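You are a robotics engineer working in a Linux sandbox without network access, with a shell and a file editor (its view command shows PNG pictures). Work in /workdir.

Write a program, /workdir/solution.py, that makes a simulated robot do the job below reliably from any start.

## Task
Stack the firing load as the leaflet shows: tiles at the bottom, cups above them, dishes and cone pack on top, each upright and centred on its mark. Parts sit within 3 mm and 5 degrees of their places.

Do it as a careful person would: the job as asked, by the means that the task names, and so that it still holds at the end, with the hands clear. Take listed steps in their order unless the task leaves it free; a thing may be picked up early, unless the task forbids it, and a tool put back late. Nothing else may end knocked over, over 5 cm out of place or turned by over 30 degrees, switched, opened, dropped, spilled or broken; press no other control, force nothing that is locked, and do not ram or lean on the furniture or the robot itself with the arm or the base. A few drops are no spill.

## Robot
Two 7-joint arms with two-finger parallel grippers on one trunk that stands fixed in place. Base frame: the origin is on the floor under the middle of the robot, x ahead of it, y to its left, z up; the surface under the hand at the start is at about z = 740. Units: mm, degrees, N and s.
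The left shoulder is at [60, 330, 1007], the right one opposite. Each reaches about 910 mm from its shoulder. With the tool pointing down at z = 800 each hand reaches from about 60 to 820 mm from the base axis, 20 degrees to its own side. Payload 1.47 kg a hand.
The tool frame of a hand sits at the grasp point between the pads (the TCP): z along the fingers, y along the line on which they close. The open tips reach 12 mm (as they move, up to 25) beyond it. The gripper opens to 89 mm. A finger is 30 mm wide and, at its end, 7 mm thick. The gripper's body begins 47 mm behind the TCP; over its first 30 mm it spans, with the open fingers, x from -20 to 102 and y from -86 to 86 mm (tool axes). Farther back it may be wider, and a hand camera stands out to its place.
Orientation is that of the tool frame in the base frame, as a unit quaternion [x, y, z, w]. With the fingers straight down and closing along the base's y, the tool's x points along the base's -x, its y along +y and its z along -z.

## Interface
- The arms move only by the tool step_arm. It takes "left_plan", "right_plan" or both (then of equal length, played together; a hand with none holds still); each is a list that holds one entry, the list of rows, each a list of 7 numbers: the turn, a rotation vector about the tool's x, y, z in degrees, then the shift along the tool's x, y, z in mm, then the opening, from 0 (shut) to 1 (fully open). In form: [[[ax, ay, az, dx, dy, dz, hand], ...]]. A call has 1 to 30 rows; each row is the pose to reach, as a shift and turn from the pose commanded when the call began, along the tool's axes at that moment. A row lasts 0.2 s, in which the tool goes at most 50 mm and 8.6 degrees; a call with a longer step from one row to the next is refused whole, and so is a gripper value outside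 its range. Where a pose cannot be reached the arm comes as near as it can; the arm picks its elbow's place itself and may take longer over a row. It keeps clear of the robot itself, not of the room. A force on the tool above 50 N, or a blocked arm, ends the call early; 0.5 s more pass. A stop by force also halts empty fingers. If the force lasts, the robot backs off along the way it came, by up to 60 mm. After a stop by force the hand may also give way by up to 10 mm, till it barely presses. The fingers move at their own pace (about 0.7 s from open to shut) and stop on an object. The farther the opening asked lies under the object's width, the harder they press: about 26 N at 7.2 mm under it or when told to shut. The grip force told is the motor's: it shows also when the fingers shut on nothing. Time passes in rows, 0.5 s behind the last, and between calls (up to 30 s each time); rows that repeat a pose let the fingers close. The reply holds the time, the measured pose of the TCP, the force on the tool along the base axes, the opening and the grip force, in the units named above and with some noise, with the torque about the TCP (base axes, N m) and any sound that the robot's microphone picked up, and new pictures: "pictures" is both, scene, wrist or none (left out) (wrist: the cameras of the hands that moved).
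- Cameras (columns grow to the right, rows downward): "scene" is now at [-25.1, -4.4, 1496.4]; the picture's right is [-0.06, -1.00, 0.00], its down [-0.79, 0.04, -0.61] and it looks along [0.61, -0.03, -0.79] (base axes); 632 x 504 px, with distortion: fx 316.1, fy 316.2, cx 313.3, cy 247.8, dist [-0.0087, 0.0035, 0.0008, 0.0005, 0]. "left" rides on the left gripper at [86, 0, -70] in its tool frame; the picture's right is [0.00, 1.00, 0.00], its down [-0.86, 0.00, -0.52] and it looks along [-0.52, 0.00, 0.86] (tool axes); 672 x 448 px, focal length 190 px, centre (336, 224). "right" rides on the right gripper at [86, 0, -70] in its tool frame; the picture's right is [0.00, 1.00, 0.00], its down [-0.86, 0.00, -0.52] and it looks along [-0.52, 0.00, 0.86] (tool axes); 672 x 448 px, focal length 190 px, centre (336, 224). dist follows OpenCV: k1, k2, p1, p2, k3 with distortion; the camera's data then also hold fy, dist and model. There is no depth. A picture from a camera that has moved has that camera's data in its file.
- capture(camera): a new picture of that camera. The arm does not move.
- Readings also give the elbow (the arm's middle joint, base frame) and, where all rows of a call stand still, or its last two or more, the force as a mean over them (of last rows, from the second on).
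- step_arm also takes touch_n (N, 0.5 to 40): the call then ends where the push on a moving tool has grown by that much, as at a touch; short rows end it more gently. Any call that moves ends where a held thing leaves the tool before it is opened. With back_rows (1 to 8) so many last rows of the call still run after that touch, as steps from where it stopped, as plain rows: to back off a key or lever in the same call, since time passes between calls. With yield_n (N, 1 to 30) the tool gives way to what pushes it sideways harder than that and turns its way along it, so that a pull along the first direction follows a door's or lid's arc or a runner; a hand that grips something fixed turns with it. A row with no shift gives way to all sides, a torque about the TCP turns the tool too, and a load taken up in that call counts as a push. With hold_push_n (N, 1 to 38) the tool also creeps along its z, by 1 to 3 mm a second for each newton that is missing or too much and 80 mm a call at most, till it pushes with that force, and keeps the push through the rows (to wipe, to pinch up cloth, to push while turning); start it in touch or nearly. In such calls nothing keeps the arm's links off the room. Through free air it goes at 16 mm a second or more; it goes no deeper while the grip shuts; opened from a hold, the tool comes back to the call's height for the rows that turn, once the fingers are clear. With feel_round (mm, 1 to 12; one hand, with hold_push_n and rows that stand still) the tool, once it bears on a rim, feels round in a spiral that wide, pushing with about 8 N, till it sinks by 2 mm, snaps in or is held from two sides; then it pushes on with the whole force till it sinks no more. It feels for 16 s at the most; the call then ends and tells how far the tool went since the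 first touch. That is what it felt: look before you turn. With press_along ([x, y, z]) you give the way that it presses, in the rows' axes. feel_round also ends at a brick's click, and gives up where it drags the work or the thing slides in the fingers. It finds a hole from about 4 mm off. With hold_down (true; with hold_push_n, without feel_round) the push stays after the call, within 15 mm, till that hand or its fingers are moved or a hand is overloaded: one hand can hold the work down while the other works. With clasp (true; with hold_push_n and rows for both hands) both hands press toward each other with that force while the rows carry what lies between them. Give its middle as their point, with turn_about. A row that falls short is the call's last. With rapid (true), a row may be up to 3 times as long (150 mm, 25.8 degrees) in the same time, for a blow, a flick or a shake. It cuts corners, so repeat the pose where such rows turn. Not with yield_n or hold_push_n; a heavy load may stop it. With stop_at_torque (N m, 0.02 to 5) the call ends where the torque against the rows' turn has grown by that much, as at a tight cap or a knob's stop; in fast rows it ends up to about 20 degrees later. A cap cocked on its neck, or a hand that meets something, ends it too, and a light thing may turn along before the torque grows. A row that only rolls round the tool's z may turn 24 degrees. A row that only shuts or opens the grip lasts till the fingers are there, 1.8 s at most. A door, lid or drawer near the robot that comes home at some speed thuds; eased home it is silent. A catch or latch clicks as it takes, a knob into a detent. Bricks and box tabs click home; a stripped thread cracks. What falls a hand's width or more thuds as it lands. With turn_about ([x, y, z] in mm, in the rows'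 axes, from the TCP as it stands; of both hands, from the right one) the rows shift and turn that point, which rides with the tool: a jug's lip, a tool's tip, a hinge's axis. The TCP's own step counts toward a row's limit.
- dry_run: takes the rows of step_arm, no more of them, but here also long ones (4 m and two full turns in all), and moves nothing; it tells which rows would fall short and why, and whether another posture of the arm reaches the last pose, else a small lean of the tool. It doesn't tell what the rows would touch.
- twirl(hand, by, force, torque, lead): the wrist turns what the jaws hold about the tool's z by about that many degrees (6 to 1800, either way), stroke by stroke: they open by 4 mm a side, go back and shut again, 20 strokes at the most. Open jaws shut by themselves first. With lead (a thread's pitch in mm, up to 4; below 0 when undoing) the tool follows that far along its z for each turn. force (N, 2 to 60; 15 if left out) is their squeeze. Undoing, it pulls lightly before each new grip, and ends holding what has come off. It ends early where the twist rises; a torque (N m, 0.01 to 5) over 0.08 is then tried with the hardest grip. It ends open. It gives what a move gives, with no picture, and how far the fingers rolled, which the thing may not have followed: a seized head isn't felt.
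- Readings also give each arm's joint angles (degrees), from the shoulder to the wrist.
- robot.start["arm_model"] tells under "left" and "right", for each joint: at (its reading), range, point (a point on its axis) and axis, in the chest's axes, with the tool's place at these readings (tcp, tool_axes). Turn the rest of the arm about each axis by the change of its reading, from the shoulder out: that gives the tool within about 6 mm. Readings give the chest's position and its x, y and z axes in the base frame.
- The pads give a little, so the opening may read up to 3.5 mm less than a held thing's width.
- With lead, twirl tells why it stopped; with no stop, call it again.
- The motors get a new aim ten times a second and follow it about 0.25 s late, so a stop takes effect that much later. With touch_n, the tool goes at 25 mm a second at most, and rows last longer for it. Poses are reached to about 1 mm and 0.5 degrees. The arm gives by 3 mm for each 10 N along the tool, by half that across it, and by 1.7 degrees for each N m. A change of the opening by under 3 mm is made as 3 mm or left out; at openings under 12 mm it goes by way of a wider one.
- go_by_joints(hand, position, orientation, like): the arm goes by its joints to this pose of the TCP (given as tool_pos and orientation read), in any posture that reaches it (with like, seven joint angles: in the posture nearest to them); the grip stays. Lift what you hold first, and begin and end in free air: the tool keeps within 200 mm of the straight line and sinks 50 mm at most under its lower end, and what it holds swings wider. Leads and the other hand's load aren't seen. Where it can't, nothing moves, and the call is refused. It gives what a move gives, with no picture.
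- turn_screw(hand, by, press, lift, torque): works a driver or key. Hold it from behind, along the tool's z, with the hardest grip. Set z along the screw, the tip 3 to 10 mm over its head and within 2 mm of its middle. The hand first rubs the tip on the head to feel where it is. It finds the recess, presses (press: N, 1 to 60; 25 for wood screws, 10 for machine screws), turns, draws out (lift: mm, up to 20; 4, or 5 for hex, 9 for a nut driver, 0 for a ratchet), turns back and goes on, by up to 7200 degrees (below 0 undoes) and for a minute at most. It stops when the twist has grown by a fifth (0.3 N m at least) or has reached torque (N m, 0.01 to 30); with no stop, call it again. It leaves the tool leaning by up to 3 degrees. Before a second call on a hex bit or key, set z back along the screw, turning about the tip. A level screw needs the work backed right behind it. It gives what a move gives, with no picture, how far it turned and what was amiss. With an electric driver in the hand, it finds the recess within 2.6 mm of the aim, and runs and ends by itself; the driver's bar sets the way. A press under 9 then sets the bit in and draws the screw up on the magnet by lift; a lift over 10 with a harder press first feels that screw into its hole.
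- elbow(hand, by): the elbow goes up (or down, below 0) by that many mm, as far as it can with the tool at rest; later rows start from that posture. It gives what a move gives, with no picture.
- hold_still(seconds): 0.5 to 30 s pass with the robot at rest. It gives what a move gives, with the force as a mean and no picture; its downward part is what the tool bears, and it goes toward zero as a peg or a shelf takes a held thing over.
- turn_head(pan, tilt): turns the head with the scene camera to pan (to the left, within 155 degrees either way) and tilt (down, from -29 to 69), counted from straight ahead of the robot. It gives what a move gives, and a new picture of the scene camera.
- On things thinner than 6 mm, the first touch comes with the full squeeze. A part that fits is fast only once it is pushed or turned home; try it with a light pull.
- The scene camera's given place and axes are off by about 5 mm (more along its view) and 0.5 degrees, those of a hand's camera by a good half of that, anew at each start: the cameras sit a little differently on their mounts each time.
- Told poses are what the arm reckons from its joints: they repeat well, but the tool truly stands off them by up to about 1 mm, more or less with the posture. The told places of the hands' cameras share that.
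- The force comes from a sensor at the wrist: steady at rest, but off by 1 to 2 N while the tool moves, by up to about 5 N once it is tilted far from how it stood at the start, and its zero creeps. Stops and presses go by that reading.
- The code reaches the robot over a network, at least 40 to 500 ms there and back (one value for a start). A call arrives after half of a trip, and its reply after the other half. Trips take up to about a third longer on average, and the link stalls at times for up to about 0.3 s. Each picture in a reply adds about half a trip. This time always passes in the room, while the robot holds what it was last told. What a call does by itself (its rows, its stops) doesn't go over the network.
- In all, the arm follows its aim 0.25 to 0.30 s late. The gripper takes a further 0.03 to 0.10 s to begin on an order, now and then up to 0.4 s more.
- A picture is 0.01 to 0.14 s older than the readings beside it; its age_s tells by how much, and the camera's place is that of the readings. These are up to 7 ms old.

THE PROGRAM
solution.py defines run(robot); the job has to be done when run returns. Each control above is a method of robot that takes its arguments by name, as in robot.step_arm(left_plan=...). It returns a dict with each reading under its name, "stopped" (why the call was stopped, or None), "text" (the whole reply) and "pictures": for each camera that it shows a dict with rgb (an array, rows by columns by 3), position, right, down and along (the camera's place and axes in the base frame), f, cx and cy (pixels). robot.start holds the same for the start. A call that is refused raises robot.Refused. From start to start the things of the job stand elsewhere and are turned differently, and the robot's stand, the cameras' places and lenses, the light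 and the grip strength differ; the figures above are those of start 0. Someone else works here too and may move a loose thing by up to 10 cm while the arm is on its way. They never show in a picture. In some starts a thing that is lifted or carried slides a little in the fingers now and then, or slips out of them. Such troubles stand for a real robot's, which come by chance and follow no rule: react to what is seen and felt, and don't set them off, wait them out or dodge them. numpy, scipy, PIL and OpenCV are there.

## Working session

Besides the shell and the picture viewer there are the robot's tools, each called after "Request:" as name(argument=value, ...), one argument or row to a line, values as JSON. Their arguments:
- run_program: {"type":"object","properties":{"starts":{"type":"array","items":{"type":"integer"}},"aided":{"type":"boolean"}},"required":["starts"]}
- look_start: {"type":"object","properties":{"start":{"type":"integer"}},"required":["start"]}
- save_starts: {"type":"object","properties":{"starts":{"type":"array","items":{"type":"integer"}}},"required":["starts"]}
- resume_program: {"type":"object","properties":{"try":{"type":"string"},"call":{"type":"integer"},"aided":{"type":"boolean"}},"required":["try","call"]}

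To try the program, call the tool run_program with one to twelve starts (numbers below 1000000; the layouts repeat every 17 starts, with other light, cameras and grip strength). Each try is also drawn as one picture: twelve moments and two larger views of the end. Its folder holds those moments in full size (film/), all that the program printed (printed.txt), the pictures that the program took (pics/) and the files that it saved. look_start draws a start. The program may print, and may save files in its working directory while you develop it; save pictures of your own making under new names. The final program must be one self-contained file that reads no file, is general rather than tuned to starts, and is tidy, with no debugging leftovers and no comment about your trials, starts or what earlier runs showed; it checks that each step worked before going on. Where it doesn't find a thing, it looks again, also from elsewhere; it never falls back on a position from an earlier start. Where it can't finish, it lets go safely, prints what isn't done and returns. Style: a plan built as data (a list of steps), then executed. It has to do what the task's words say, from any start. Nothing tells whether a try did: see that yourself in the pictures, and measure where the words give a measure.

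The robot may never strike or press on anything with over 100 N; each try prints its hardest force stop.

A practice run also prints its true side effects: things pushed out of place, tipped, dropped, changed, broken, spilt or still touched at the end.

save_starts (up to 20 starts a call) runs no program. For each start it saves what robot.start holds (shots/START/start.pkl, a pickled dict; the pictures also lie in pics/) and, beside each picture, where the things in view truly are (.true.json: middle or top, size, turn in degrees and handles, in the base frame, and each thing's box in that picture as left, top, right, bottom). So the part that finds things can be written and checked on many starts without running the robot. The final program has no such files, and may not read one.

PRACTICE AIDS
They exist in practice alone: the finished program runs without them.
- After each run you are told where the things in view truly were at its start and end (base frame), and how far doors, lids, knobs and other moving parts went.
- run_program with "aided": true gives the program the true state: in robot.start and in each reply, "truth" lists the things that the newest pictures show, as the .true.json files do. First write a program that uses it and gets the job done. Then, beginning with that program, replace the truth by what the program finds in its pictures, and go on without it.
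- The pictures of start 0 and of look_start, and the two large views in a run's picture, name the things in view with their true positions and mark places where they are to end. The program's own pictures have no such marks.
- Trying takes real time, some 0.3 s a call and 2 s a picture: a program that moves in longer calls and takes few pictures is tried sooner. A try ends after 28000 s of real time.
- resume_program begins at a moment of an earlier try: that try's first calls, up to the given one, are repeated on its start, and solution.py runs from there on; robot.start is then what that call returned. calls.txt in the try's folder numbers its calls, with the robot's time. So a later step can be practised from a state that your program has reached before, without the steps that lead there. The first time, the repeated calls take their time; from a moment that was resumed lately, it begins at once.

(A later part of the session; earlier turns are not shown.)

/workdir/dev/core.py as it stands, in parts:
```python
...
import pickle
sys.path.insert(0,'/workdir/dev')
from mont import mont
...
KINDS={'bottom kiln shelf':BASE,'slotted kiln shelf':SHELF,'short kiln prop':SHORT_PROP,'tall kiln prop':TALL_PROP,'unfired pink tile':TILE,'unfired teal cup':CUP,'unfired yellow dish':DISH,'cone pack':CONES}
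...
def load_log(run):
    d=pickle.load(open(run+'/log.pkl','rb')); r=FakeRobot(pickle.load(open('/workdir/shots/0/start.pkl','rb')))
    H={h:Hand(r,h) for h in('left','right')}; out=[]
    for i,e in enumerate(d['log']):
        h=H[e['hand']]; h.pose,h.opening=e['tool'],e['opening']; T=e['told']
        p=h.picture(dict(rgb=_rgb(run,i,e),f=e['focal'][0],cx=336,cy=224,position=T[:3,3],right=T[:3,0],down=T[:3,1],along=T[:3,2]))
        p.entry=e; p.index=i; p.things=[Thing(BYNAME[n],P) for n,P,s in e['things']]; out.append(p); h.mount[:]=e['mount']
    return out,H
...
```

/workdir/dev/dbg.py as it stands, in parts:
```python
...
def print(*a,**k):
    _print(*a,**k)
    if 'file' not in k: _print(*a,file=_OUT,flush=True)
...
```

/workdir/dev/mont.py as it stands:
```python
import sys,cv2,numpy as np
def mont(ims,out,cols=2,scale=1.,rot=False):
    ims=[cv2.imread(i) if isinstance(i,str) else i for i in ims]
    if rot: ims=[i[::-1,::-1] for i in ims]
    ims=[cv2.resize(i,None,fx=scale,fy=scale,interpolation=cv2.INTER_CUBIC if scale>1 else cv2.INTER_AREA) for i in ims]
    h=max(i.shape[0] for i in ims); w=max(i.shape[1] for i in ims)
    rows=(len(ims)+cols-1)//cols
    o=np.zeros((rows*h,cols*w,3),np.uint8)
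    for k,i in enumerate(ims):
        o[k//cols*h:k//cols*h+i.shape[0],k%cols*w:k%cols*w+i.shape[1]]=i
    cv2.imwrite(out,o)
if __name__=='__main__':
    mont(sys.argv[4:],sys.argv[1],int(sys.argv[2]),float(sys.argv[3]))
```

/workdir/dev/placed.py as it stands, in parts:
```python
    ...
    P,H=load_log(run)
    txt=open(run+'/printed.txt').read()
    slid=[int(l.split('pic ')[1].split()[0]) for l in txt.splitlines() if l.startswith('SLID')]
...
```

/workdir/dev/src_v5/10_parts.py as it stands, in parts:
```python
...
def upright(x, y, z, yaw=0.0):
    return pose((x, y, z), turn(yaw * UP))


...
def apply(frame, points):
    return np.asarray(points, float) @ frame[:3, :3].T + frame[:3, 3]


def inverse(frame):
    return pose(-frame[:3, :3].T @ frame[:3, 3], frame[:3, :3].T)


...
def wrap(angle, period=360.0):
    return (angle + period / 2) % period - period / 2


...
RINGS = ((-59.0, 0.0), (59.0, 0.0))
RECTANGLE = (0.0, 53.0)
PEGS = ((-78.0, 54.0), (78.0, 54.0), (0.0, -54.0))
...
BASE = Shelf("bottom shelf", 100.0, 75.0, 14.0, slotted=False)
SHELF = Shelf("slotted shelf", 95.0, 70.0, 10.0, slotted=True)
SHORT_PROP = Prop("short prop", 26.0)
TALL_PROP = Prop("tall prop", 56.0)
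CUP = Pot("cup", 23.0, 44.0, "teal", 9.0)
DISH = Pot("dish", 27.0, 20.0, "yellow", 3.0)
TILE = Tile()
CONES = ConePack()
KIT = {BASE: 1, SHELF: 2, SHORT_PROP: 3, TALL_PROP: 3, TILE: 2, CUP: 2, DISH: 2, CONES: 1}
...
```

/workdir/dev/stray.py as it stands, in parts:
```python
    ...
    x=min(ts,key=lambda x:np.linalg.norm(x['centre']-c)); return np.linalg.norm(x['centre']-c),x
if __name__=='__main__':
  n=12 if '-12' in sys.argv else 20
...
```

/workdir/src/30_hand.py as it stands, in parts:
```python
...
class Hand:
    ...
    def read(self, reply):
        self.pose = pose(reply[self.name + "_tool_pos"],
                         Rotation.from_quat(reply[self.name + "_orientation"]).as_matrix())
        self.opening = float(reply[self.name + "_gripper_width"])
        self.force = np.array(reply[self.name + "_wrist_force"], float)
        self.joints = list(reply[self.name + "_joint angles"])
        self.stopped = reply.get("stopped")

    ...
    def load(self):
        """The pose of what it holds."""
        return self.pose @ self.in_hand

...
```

Request:
run_program(
  starts=[115,116,117,118,119],
  aided=true,
)

```text
start 115: the program ran to its end; ended at 1459 s after 654 calls; force stops 0; side effects: none; picture: runs/022_start115/film.png
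truly, at the start (base frame, mm): bottom kiln shelf middle [659.0, -20.0, 750.0], turned -90.0 degrees; unfired pink tile middle [507.0, -27.0, 744.0], turned -77.0 degrees; unfired pink tile middle [541.0, -110.0, 744.0], turned 167.0 degrees; short kiln prop middle [430.0, 161.0, 761.0], turned -164.0 degrees; short kiln prop middle [530.0, 254.0, 761.0], turned -158.0 degrees; short kiln prop middle [443.0, 326.0, 761.0], turned -77.0 degrees; slotted kiln shelf middle [697.0, 275.0, 745.0], turned -84.0 degrees; unfired teal cup middle [651.0, -206.0, 762.0], turned -95.0 degrees; unfired teal cup middle [573.0, -214.0, 762.0], turned -95.0 degrees; tall kiln prop middle [546.0, 32.0, 776.0], turned 113.0 degrees; tall kiln prop middle [473.0, 241.0, 776.0], turned -10.0 degrees; tall kiln prop middle [692.0, 111.0, 776.0], turned 77.0 degrees; slotted kiln shelf middle [800.0, -336.0, 745.0], turned 2.0 degrees; unfired yellow dish middle [476.0, -318.0, 750.0], turned 165.0 degrees; unfired yellow dish middle [612.0, -312.0, 750.0], turned -79.0 degrees; cone pack middle [551.0, 181.0, 758.0], turned 55.0 degrees
truly, at the end (base frame, mm): bottom kiln shelf middle [659.0, -21.0, 750.0], turned -90.0 degrees; unfired pink tile middle [659.0, 38.0, 758.0], turned -90.0 degrees; unfired pink tile middle [659.0, -80.0, 758.0], turned -180.0 degrees; short kiln prop middle [712.0, -99.0, 775.0], turned -164.0 degrees; short kiln prop middle [605.0, -21.0, 775.0], turned 141.0 degrees; slotted kiln shelf middle [659.0, -20.0, 785.0], turned -90.0 degrees; unfired teal cup middle [659.0, -79.0, 812.0], turned -92.0 degrees; tall kiln prop middle [605.0, -20.0, 826.0], turned 128.0 degrees; tall kiln prop middle [713.0, 58.0, 826.0], turned -11.0 degrees; tall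 kiln prop middle [712.0, -98.0, 826.0], turned 18.0 degrees; slotted kiln shelf middle [659.0, -20.0, 851.0], turned -91.0 degrees; unfired yellow dish middle [660.0, 39.0, 866.0], turned 179.0 degrees; unfired yellow dish middle [658.0, -79.0, 866.0], turned -79.0 degrees; cone pack middle [712.0, -20.0, 874.0], turned -91.0 degrees; corner button middle [629.0, 522.0, 749.0], turned -90.0 degrees; grooved post middle [531.0, -740.0, 804.0], turned -90.0 degrees
LETGO slotted shelf [684. 174. 836.]
At the middle shelf on the short props: let go.
  TILTED tall kiln prop [676.0, 131.0, 762.0] -4.0 90 pics 48 59
SHIFT tall prop 90 [677. 123. 762.] to 0 [500. -20. 740.] left 3.7 [(86, -53), (30, 37)]
LETGO cup [ 654. -129.  816.]
At the first cup on the middle shelf: let go.
LETGO tall prop [675.  51. 893.]
At the first tall prop on its spigot: let go.
To be done again: the first cup on the middle shelf.
UNFOUND tall kiln prop [629.0, -23.0, 801.0] 39.0 97 12
  TILTED tall kiln prop [629.0, -23.0, 801.0] 39.0 97 pics 105 116
SHIFT tall prop 97 [617.  -7. 803.] to 90 [474.  44. 752.] left 13.4 [(128, -38), (60, -45)]
SHIFT tall prop 90 [458.  22. 752.] to 0 [500. 100. 740.] right 6.3 [(-119, -53), (30, 37)]
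SHIFT slotted shelf 0 [ 801. -337.  745.] to 0 [ 480. -160.  740.] right 3.3 [(-178, -14), (90, -14)]
SHIFT cone pack 0 [552. 181. 746.] to 0 [540. 180. 740.] left 2.9 [(55, 0), (0, 0)]
LETGO cone pack [565. 155. 815.]
At the cone pack on the top shelf: let go.
The firing load is stacked.
cpu 145 pictures 205

start 116: the program ran to its end; ended at 1503 s after 656 calls; force stops 0; side effects: none; picture: runs/022_start116/film.png
truly, at the start (base frame, mm): bottom kiln shelf middle [655.0, 23.0, 750.0], turned 86.0 degrees; unfired pink tile middle [488.0, -100.0, 744.0], turned -75.0 degrees; unfired pink tile middle [559.0, -140.0, 744.0], turned -82.0 degrees; short kiln prop middle [495.0, 54.0, 761.0], turned 75.0 degrees; short kiln prop middle [787.0, 47.0, 761.0], turned 16.0 degrees; short kiln prop middle [456.0, 279.0, 761.0], turned -112.0 degrees; slotted kiln shelf middle [601.0, 286.0, 745.0], turned 8.0 degrees; unfired teal cup middle [659.0, -147.0, 762.0], turned -92.0 degrees; unfired teal cup middle [573.0, -211.0, 762.0], turned -175.0 degrees; tall kiln prop middle [747.0, 246.0, 776.0], turned 54.0 degrees; tall kiln prop middle [537.0, 118.0, 776.0], turned -163.0 degrees; tall kiln prop middle [436.0, 200.0, 776.0], turned 9.0 degrees; slotted kiln shelf middle [724.0, -300.0, 745.0], turned -87.0 degrees; unfired yellow dish middle [482.0, -309.0, 750.0], turned 22.0 degrees; unfired yellow dish middle [570.0, -318.0, 750.0], turned -72.0 degrees; cone pack middle [522.0, -3.0, 758.0], turned 30.0 degrees
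truly, at the end (base frame, mm): bottom kiln shelf middle [656.0, 23.0, 750.0], turned 86.0 degrees; unfired pink tile middle [651.0, -36.0, 758.0], turned -94.0 degrees; unfired pink tile middle [660.0, 81.0, 758.0], turned -94.0 degrees; short kiln prop middle [597.0, -51.0, 775.0], turned 70.0 degrees; short kiln prop middle [608.0, 104.0, 775.0], turned -146.0 degrees; slotted kiln shelf middle [657.0, 23.0, 785.0], turned 86.0 degrees; unfired teal cup middle [652.0, -36.0, 812.0], turned -81.0 degrees; tall kiln prop middle [711.0, 19.0, 826.0], turned 36.0 degrees; tall kiln prop middle [598.0, -51.0, 826.0], turned -162.0 degrees; tall kiln prop middle [609.0, 104.0, 826.0], turned 5.0 degrees; slotted kiln shelf middle [657.0, 23.0, 851.0], turned 86.0 degrees; unfired yellow dish middle [653.0, -35.0, 866.0], turned 33.0 degrees; unfired yellow dish middle [661.0, 83.0, 866.0], turned -41.0 degrees; cone pack middle [604.0, 27.0, 874.0], turned 85.0 degrees; grooved post middle [531.0, -690.0, 804.0], turned -90.0 degrees; grooved post middle [593.0, -690.0, 804.0], turned 0.0 degrees
LETGO tile [629. -43. 771.]
At the first tile on the bottom shelf: let go.
  TILTED unfired pink tile [605.0, -58.0, 763.0] -91.0 10 pics 15 26
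To be done again: the second short prop on its peg.
LETGO slotted shelf [622. 184. 838.]
At the middle shelf on the short props: let go.
  TILTED slotted kiln shelf [607.0, 199.0, 753.0] 28.0 6 pics 71 82
At the first tall prop on its spigot: the tall prop has shifted in the fingers or left them.
slid tall prop [ 0.   0.  -9.1] [0. 0. 0.]
slid slotted shelf [0.9 1.7 0. ] [ 0.   0.2 -0. ]
LETGO cone pack [533.  17. 843.]
At the cone pack on the top shelf: let go.
SHIFT cone pack 0 [569.   7. 747.] to 0 [460.  20. 741.] right 6.1 [(-5, 36), (-45, 36)]
LETGO dish [ 598. -221.  796.]
At the first dish on the top shelf: let go.
The firing load is stacked.
cpu 132 pictures 219

start 117: the program ran to its end; ended at 2098 s after 683 calls; force stops 0; side effects: load short1 broken; picture: runs/022_start117/film.png
truly, at the start (base frame, mm): bottom kiln shelf middle [699.0, -31.0, 750.0], turned 175.0 degrees; unfired pink tile middle [471.0, -190.0, 744.0], turned -134.0 degrees; unfired pink tile middle [465.0, -297.0, 744.0], turned -131.0 degrees; short kiln prop middle [529.0, 359.0, 761.0], turned -89.0 degrees; short kiln prop middle [453.0, 165.0, 761.0], turned 160.0 degrees; short kiln prop middle [524.0, 130.0, 761.0], turned -139.0 degrees; slotted kiln shelf middle [683.0, 272.0, 745.0], turned 179.0 degrees; unfired teal cup middle [602.0, -190.0, 762.0], turned -20.0 degrees; unfired teal cup middle [543.0, -303.0, 762.0], turned 82.0 degrees; tall kiln prop middle [763.0, 107.0, 776.0], turned 35.0 degrees; tall kiln prop middle [500.0, 26.0, 776.0], turned -65.0 degrees; tall kiln prop middle [537.0, -84.0, 776.0], turned 142.0 degrees; slotted kiln shelf middle [708.0, -363.0, 745.0], turned 176.0 degrees; unfired yellow dish middle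 [428.0, -387.0, 750.0], turned -92.0 degrees; unfired yellow dish middle [518.0, -396.0, 750.0], turned -72.0 degrees; cone pack middle [476.0, -92.0, 758.0], turned -119.0 degrees
truly, at the end (base frame, mm): bottom kiln shelf middle [699.0, -31.0, 750.0], turned 175.0 degrees; unfired pink tile middle [640.0, -26.0, 758.0], turned -95.0 degrees; unfired pink tile middle [758.0, -36.0, 758.0], turned -96.0 degrees; short kiln prop middle [529.0, 359.0, 761.0], turned -89.0 degrees; short kiln prop middle [5117.0, -6461.0, -60002.0], turned -112.0 degrees; short kiln prop middle [527.0, 130.0, 761.0], turned -138.0 degrees; slotted kiln shelf middle [683.0, 272.0, 745.0], turned 179.0 degrees; unfired teal cup middle [602.0, -190.0, 762.0], turned -20.0 degrees; unfired teal cup middle [543.0, -303.0, 762.0], turned 82.0 degrees; tall kiln prop middle [763.0, 107.0, 776.0], turned 35.0 degrees; tall kiln prop middle [500.0, 26.0, 776.0], turned -65.0 degrees; tall kiln prop middle [537.0, -84.0, 776.0], turned 142.0 degrees; slotted kiln shelf middle [708.0, -363.0, 745.0], turned 176.0 degrees; unfired yellow dish middle [428.0, -387.0, 750.0], turned -92.0 degrees; unfired yellow dish middle [518.0, -396.0, 750.0], turned -72.0 degrees; cone pack middle [476.0, -92.0, 758.0], turned -119.0 degrees
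ln prop [5117.0, -6461.0, -60002.0] -112.0 96 pics 115 134
At the first short prop on its peg: a short prop is not to be seen, or lies where no hand can set it upright.
UNFOUND short kiln prop [5117.0, -6461.0, -60002.0] -112.0 96 999
  TILTED short kiln prop [5117.0, -6461.0, -60002.0] -112.0 96 pics 135 154
At the first short prop on its peg: a short prop is not to be seen, or lies where no hand can set it upright.
UNFOUND short kiln prop [5117.0, -6461.0, -60002.0] -112.0 96 999
  TILTED short kiln prop [5117.0, -6461.0, -60002.0] -112.0 96 pics 155 174
At the first short prop on its peg: a short prop is not to be seen, or lies where no hand can set it upright.
UNFOUND short kiln prop [5117.0, -6461.0, -60002.0] -112.0 96 999
  TILTED short kiln prop [5117.0, -6461.0, -60002.0] -112.0 96 pics 175 194
At the first short prop on its peg: a short prop is not to be seen, or lies where no hand can set it upright.
UNFOUND short kiln prop [5117.0, -6461.0, -60002.0] -112.0 96 999
  TILTED short kiln prop [5117.0, -6461.0, -60002.0] -112.0 96 pics 195 214
At the first short prop on its peg: a short prop is not to be seen, or lies where no hand can set it upright.
UNFOUND short kiln prop [5117.0, -6461.0, -60002.0] -112.0 96 999
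  TILTED short kiln prop [5117.0, -6461.0, -60002.0] -112.0 96 pics 215 234
At the first short prop on its peg: a short prop is not to be seen, or lies where no hand can set it upright.
UNFOUND short kiln prop [5117.0, -6461.0, -60002.0] -112.0 96 999
  TILTED short kiln prop [5117.0, -6461.0, -60002.0] -112.0 96 pics 235 254
At the first short prop on its peg: a short prop is not to be seen, or lies where no hand can set it upright.
UNFOUND short kiln prop [5117.0, -6461.0, -60002.0] -112.0 96 999
  TILTED short kiln prop [5117.0, -6461.0, -60002.0] -112.0 96 pics 255 274
At the first short prop on its peg: a short prop is not to be seen, or lies where no hand can set it upright.
Not done: the first short prop on its peg; the second short prop on its peg; the third short prop on its peg; the check of the bottom shelf; the middle shelf on the short props; the first cup on the middle shelf; the second cup on the middle shelf; the first tall prop on its spigot; the second tall prop on its spigot; the third tall prop on its spigot; the check of the middle shelf; the top shelf on the tall props; the cone pack on the top shelf; the first dish on the top shelf; the second dish on the top shelf; the check of the top shelf.
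cpu 406 pictures 275

start 118: the program ran to its end; ended at 1609 s after 736 calls; force stops 0; side effects: none; picture: runs/022_start118/film.png
truly, at the start (base frame, mm): bottom kiln shelf middle [550.0, 43.0, 750.0], turned -92.0 degrees; unfired pink tile middle [355.0, 25.0, 744.0], turned -56.0 degrees; unfired pink tile middle [357.0, -170.0, 744.0], turned -67.0 degrees; short kiln prop middle [482.0, 236.0, 761.0], turned 128.0 degrees; short kiln prop middle [431.0, 231.0, 761.0], turned -56.0 degrees; short kiln prop middle [432.0, 149.0, 761.0], turned 38.0 degrees; slotted kiln shelf middle [601.0, 306.0, 745.0], turned -92.0 degrees; unfired teal cup middle [507.0, -112.0, 762.0], turned -117.0 degrees; unfired teal cup middle [555.0, -241.0, 762.0], turned -95.0 degrees; tall kiln prop middle [600.0, -113.0, 776.0], turned -22.0 degrees; tall kiln prop middle [411.0, 384.0, 776.0], turned 60.0 degrees; tall kiln prop middle [346.0, 262.0, 776.0], turned 133.0 degrees; slotted kiln shelf middle [692.0, -325.0, 745.0], turned 80.0 degrees; unfired yellow dish middle [362.0, -365.0, 750.0], turned -139.0 degrees; unfired yellow dish middle [479.0, -266.0, 750.0], turned -70.0 degrees; cone pack middle [428.0, 23.0, 758.0], turned -141.0 degrees
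truly, at the end (base frame, mm): bottom kiln shelf middle [550.0, 43.0, 750.0], turned -92.0 degrees; unfired pink tile middle [548.0, -17.0, 758.0], turned -92.0 degrees; short kiln prop middle [601.0, -36.0, 775.0], turned 111.0 degrees; slotted kiln shelf middle [551.0, 45.0, 785.0], turned -92.0 degrees; unfired teal cup middle [548.0, -14.0, 812.0], turned -96.0 degrees; tall kiln prop middle [602.0, -36.0, 826.0], turned -25.0 degrees; tall kiln prop middle [496.0, 46.0, 826.0], turned 58.0 degrees; tall kiln prop middle [608.0, 120.0, 826.0], turned 130.0 degrees; slotted kiln shelf middle [550.0, 45.0, 851.0], turned -92.0 degrees; unfired yellow dish middle [548.0, -14.0, 866.0], turned -125.0 degrees; unfired yellow dish middle [552.0, 104.0, 866.0], turned -69.0 degrees; cone pack middle [602.0, 42.0, 874.0], turned -92.0 degrees; corner button middle [529.0, 572.0, 749.0], turned -90.0 degrees; grooved post middle [431.0, -690.0, 804.0], turned -90.0 degrees; square rim middle [559.0, -555.0, 746.0], turned -87.0 degrees; grooved post middle [493.0, -690.0, 804.0], turned 0.0 degrees
LETGO tile [453.  63. 799.]
At the first tile on the bottom shelf: let go.
SHIFT tile 172 [426. 101. 748.] to 90 [376. -58. 763.] right 13.7 [(-55, -45), (-30, 37)]
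SHIFT tile 90 [381. -59. 763.] to 30 [378. -59. 752.] left 4.2 [(148, 0), (150, -60)]
LETGO slotted shelf [568. 134. 820.]
At the middle shelf on the short props: let go.
To be done again: the first tile on the bottom shelf.
To be done again: the first short prop on its peg.
UNFOUND unfired pink tile [553.0, 101.0, 758.0] -2.0 0 119
UNFOUND short kiln prop [607.0, 119.0, 775.0] 37.0 0 135
  TILTED slotted kiln shelf [564.0, 152.0, 781.0] -96.0 22 pics 72 83
UNFOUND unfired pink tile [553.0, 101.0, 758.0] -2.0 0 119
UNFOUND short kiln prop [607.0, 119.0, 775.0] 37.0 0 135
  TILTED slotted kiln shelf [564.0, 152.0, 781.0] -96.0 22 pics 72 91
SHIFT slotted shelf 22 [565. 151. 782.] to 0 [500. 300. 740.] left 2.1 [(85, -8), (30, 0)]
LETGO cup [538.  34. 820.]
At the first cup on the middle shelf: let go.
  TILTED unfired teal cup [540.0, 94.0, 812.0] -167.0 87 pics 141 152
SHIFT cup 90 [540.  93. 813.] to 0 [500. 260. 740.] left 2.3 [(87, -53), (45, 37)]
slid slotted shelf [-1.4 -1.6  0.5] [-0.  -0.1 -0. ]
LETGO dish [ 507. -121.  846.]
At the first dish on the top shelf: let go.
The firing load is stacked.
cpu 318 pictures 234

start 119: the program ran to its end; ended at 1422 s after 707 calls; force stops 0; side effects: none; picture: runs/022_start119/film.png
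truly, at the start (base frame, mm): bottom kiln shelf middle [638.0, -74.0, 750.0], turned 88.0 degrees; unfired pink tile middle [497.0, -259.0, 744.0], turned 92.0 degrees; unfired pink tile middle [548.0, -435.0, 744.0], turned -68.0 degrees; short kiln prop middle [639.0, 164.0, 761.0], turned 167.0 degrees; short kiln prop middle [487.0, 87.0, 761.0], turned -170.0 degrees; short kiln prop middle [421.0, 86.0, 761.0], turned -56.0 degrees; slotted kiln shelf middle [631.0, 293.0, 745.0], turned -11.0 degrees; unfired teal cup middle [516.0, -89.0, 762.0], turned -83.0 degrees; unfired teal cup middle [566.0, -257.0, 762.0], turned 107.0 degrees; tall kiln prop middle [386.0, 172.0, 776.0], turned -58.0 degrees; tall kiln prop middle [452.0, 358.0, 776.0], turned 141.0 degrees; tall kiln prop middle [568.0, 134.0, 776.0], turned -58.0 degrees; slotted kiln shelf middle [778.0, -327.0, 745.0], turned -5.0 degrees; unfired yellow dish middle [557.0, -341.0, 750.0], turned -26.0 degrees; unfired yellow dish middle [660.0, -467.0, 750.0], turned -46.0 degrees; cone pack middle [516.0, 17.0, 758.0], turned 1.0 degrees
truly, at the end (base frame, mm): bottom kiln shelf middle [638.0, -74.0, 750.0], turned 88.0 degrees; unfired pink tile middle [641.0, -15.0, 758.0], turned 89.0 degrees; unfired pink tile middle [637.0, -133.0, 758.0], turned -93.0 degrees; short kiln prop middle [581.0, -150.0, 775.0], turned -172.0 degrees; short kiln prop middle [586.0, 5.0, 775.0], turned -57.0 degrees; slotted kiln shelf middle [639.0, -75.0, 851.0], turned 88.0 degrees; unfired teal cup middle [637.0, -134.0, 812.0], turned -85.0 degrees; unfired teal cup middle [640.0, -16.0, 812.0], turned 104.0 degrees; tall kiln prop middle [581.0, -151.0, 826.0], turned -91.0 degrees; tall kiln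 prop middle [692.0, -76.0, 826.0], turned 140.0 degrees; tall kiln prop middle [586.0, 4.0, 826.0], turned -59.0 degrees; slotted kiln shelf middle [638.0, -75.0, 785.0], turned 88.0 degrees; unfired yellow dish middle [641.0, -15.0, 866.0], turned -13.0 degrees; unfired yellow dish middle [637.0, -134.0, 866.0], turned -49.0 degrees; cone pack middle [585.0, -74.0, 874.0], turned 89.0 degrees; corner button middle [579.0, 522.0, 749.0], turned -90.0 degrees
LETGO tile [ 598. -267.  806.]
At the first tile on the bottom shelf: let go.
  TILTED unfired pink tile [631.0, -301.0, 744.0] 166.0 180 pics 15 26
SHIFT tile 171 [ 632. -302.  747.] to 180 [ 500. -420.  749.] right 11.9 [(-14, -9), (-30, 0)]
SHIFT tile 180 [ 499. -420.  744.] to 90 [ 500. -464.  763.] right 9.9 [(150, -60), (90, 30)]
SHIFT tile 90 [ 501. -460.  763.] to 15 [ 499. -461.  746.] right 2.5 [(-89, 15), (-150, -60)]
LETGO slotted shelf [ 662. -318.  807.]
At the middle shelf on the short props: let go.
  TILTED slotted kiln shelf [665.0, -327.0, 768.0] -5.0 14 pics 76 87
LETGO tall prop [464.  44. 817.]
At the first tall prop on its spigot: let go.
  TILTED tall kiln prop [505.0, 54.0, 752.0] -88.0 90 pics 125 136
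SHIFT tall prop 90 [498.  54. 752.] to 90 [ 501. -152.  752.] right 8.3 [(-88, 0), (178, -45)]
SHIFT tall prop 90 [ 503. -180.  752.] to 0 [ 500. -180.  740.] right 2.5 [(-92, -60), (-62, 30)]
LETGO dish [ 650. -323.  807.]
At the first dish on the top shelf: let go.
The firing load is stacked.
cpu 173 pictures 210
```

```bash
cd /workdir; ls runs/022_start118; cat > dev/final.py <<'EOF'
"""true offsets of the stacked parts, against the base and against the shelf under them (aided runs)"""
import sys; sys.path.insert(0,'/workdir/dev')
from core import *
Z={TILE:[758],SHORT_PROP:[775],SHELF:[785,851],CUP:[812],TALL_PROP:[826],DISH:[866],CONES:[874]}
SP={TILE:RINGS,SHORT_PROP:PEGS,SHELF:[(0,0)],CUP:RINGS,TALL_PROP:PEGS,DISH:RINGS,CONES:[RECTANGLE]}
def judge(T):
    b=next(t for t in T if t['name'].startswith('bottom'))
    sh=sorted([t for t in T if 'shelf' in t['name'] and np.linalg.norm(np.subtract(t['centre'],b['centre'])[:2])<10],key=lambda t:t['centre'][2])
    out=[]
    for t in T:
        k=KINDS.get(t['name'])
        if k in (None,BASE): continue
        if min(abs(t['centre'][2]-z) for z in Z[k])>1.5: out.append((k,t['centre'][2],99,99,99)); continue
        under=[s for s in sh if s['centre'][2]<t['centre'][2]-1][-1]
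        ds=[min(np.linalg.norm(apply(inverse(upright(*s['centre'],s['yaw'])),t['centre'])[:2]-p) for p in SP[k]) for s in (b,under)]
        out.append((k,t['centre'][2],*ds,abs(wrap(t['yaw']-b['yaw'],k.symmetry)) if k.symmetry else 0))
    return out
if __name__=='__main__':
  import collections; A=collections.defaultdict(list)
  for run in sorted(r for p in sys.argv[1:] for r in glob.glob('runs/%s*'%p)):
    if not os.path.exists(run+'/log.pkl') or 'is stacked' not in open(run+'/printed.txt').read(): continue
    d=pickle.load(open(run+'/log.pkl','rb'))['log']; T=[]
    for e in d[::-1]:
        for t in e['truth'] or []:
            k=KINDS.get(t['name'])
            if k and sum(KINDS[o['name']] is k for o in T)<KIT[k] and not any(o['name']==t['name'] and np.linalg.norm(np.subtract(t['centre'],o['centre']))<8 for o in T): T.append(t)
    if not T: continue
    J=judge(T)
    for k,z,a,b,y in J: A[k.name+(str(int(z>800)) if k is SHELF else '')].append((a,b,y))
    w=max(J,key=lambda j:max(j[2:4])); print(run,len(J),'worst',w[0].name,np.round(w[1:],1),'yaw',max(j[4] for j in J))
  for k,v in A.items(): v=np.array(v); v=v[v[:,0]<50]; print('%-16s'%k,len(v),'rms',np.sqrt((v**2).mean(0)).round(2),'max',v.max(0).round(1))
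EOF
OMP_NUM_THREADS=1 python3 dev/final.py 016 017 020 022
```

```text
calls.txt
film
film.png
log.pkl
notes.txt
pics
printed.txt
solution.py
runs/016_start37 15 worst cup [812.    2.    0.1   0. ] yaw 1.0
runs/016_start43 15 worst dish [866.    2.3   1.3   0. ] yaw 0.0
runs/016_start46 15 worst short prop [775.    1.4   1.4   0. ] yaw 0.0
runs/017_start47 15 worst tall prop [826.    1.4   1.4   0. ] yaw 1.0
runs/017_start48 15 worst dish [866.    1.4   0.2   0. ] yaw 0.0
runs/017_start49 15 worst dish [866.    2.6   0.7   0. ] yaw 1.0
runs/017_start52 15 worst dish [866.    2.1   0.7   0. ] yaw 1.0
runs/017_start53 15 worst short prop [775.    1.7   1.7   0. ] yaw 0.0
runs/020_start111 15 worst cup [812.    2.3   1.3   0. ] yaw 1.0
runs/020_start113 15 worst cup [812.    2.9   0.9   0. ] yaw 1.0
runs/020_start114 15 worst slotted shelf [851.    1.4   1.4   0. ] yaw 0.0
runs/022_start115 15 worst dish [866.    1.4   0.    0. ] yaw 1.0
runs/022_start116 15 worst cup [812.    3.    2.1   0. ] yaw 1.0
runs/022_start118 15 worst slotted shelf [785.    2.2   2.2   0. ] yaw 1.0
runs/022_start119 15 worst tall prop [826.    2.    1.1   0. ] yaw 1.0
tile             30 rms [1.01 1.01 0.48] max [1.8 1.8 1. ]
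short prop       45 rms [0.89 0.89 0.  ] max [1.7 1.7 0. ]
slotted shelf1   15 rms [1.34 0.89 0.45] max [2.  1.4 1. ]
cup              30 rms [1.39 0.83 0.  ] max [3.  2.1 0. ]
tall prop        45 rms [1.2  0.79 0.  ] max [2.6 1.8 0. ]
slotted shelf0   15 rms [1.13 1.13 0.37] max [2.2 2.2 1. ]
dish             30 rms [1.52 0.73 0.  ] max [2.6 1.4 0. ]
cone pack        15 rms [1.4  0.75 0.68] max [2.5 1.5 1. ]
```

```bash
cd /workdir && wc -l src/*.py && cat dev/build.py && ls dev && ls
```

```text
   493 src/10_parts.py
   269 src/20_fit.py
   211 src/30_hand.py
   336 src/40_find.py
   281 src/50_plan.py
   550 src/60_job.py
  2140 total
import glob,sys
src=''.join(open(f).read() for f in sorted(glob.glob('/workdir/src/*.py')))
if 'final' in sys.argv:
    src=''.join(l for l in src.splitlines(True) if not l.rstrip().endswith('# DBG'))
else:
    src+=open('/workdir/dev/dbg.py').read()
    for a in sys.argv[1:]: src+='\n'+open(a).read()
open('/workdir/solution.py','w').write(src)
compile(src,'solution.py','exec')
print(len(src.splitlines()),'lines')
a.png
acc.py
b.png
base.py
bias.py
body.py
build.py
bulk01.png
bulk02.png
bulk03.png
bulk04.png
bulk05.png
bulk06.png
bulk07.png
bulk08.png
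bulk09.png
bulk10.png
bulk11.png
bulk12.png
bulk13.png
bulk14.png
bulk15.png
bulk16.png
c.png
case00.pkl
case01.pkl
case02.pkl
case03.pkl
case04.pkl
case05.pkl
case06.pkl
case07.pkl
case08.pkl
case09.pkl
case10.pkl
case11.pkl
case12.pkl
case13.pkl
case14.pkl
case15.pkl
case16.pkl
case17.pkl
case18.pkl
case19.pkl
cases.py
col.py
col2.py
core.py
cp.py
crop.py
d0.txt
d1.txt
dbg.py
det.py
dev
dry.py
dryfall.py
drymove.py
ed.py
ex1.py
ex2.py
ex3.py
ex4.py
ex5.py
ex6.py
ex7.py
final.py
g.py
gather.py
holds.py
ik.py
inh2.py
inhand.py
k0.pkl
last_solution.py
lay.py
meas.py
meas2.py
meas3.py
meas4.py
mem.py
mont.py
moves.py
o1.py
o2.py
o3.py
ortho0.py
placed.py
potshape.py
pres.py
raw.py
rel.py
runs
shade.py
show.py
snaps.py
src_v1
src_v2
src_v3
src_v4
src_v5
src_v5_mid
stock.py
stray.py
stress.py
surveys.py
table01.pkl
table02.pkl
table03.pkl
table04.pkl
table05.pkl
table06.pkl
table07.pkl
table08.pkl
table09.pkl
table10.pkl
table11.pkl
table12.pkl
table13.pkl
table14.pkl
table15.pkl
table16.pkl
tables.py
tagp.py
util.py
views.py
dev
pics
runs
shots
solution.py
src
start0
```

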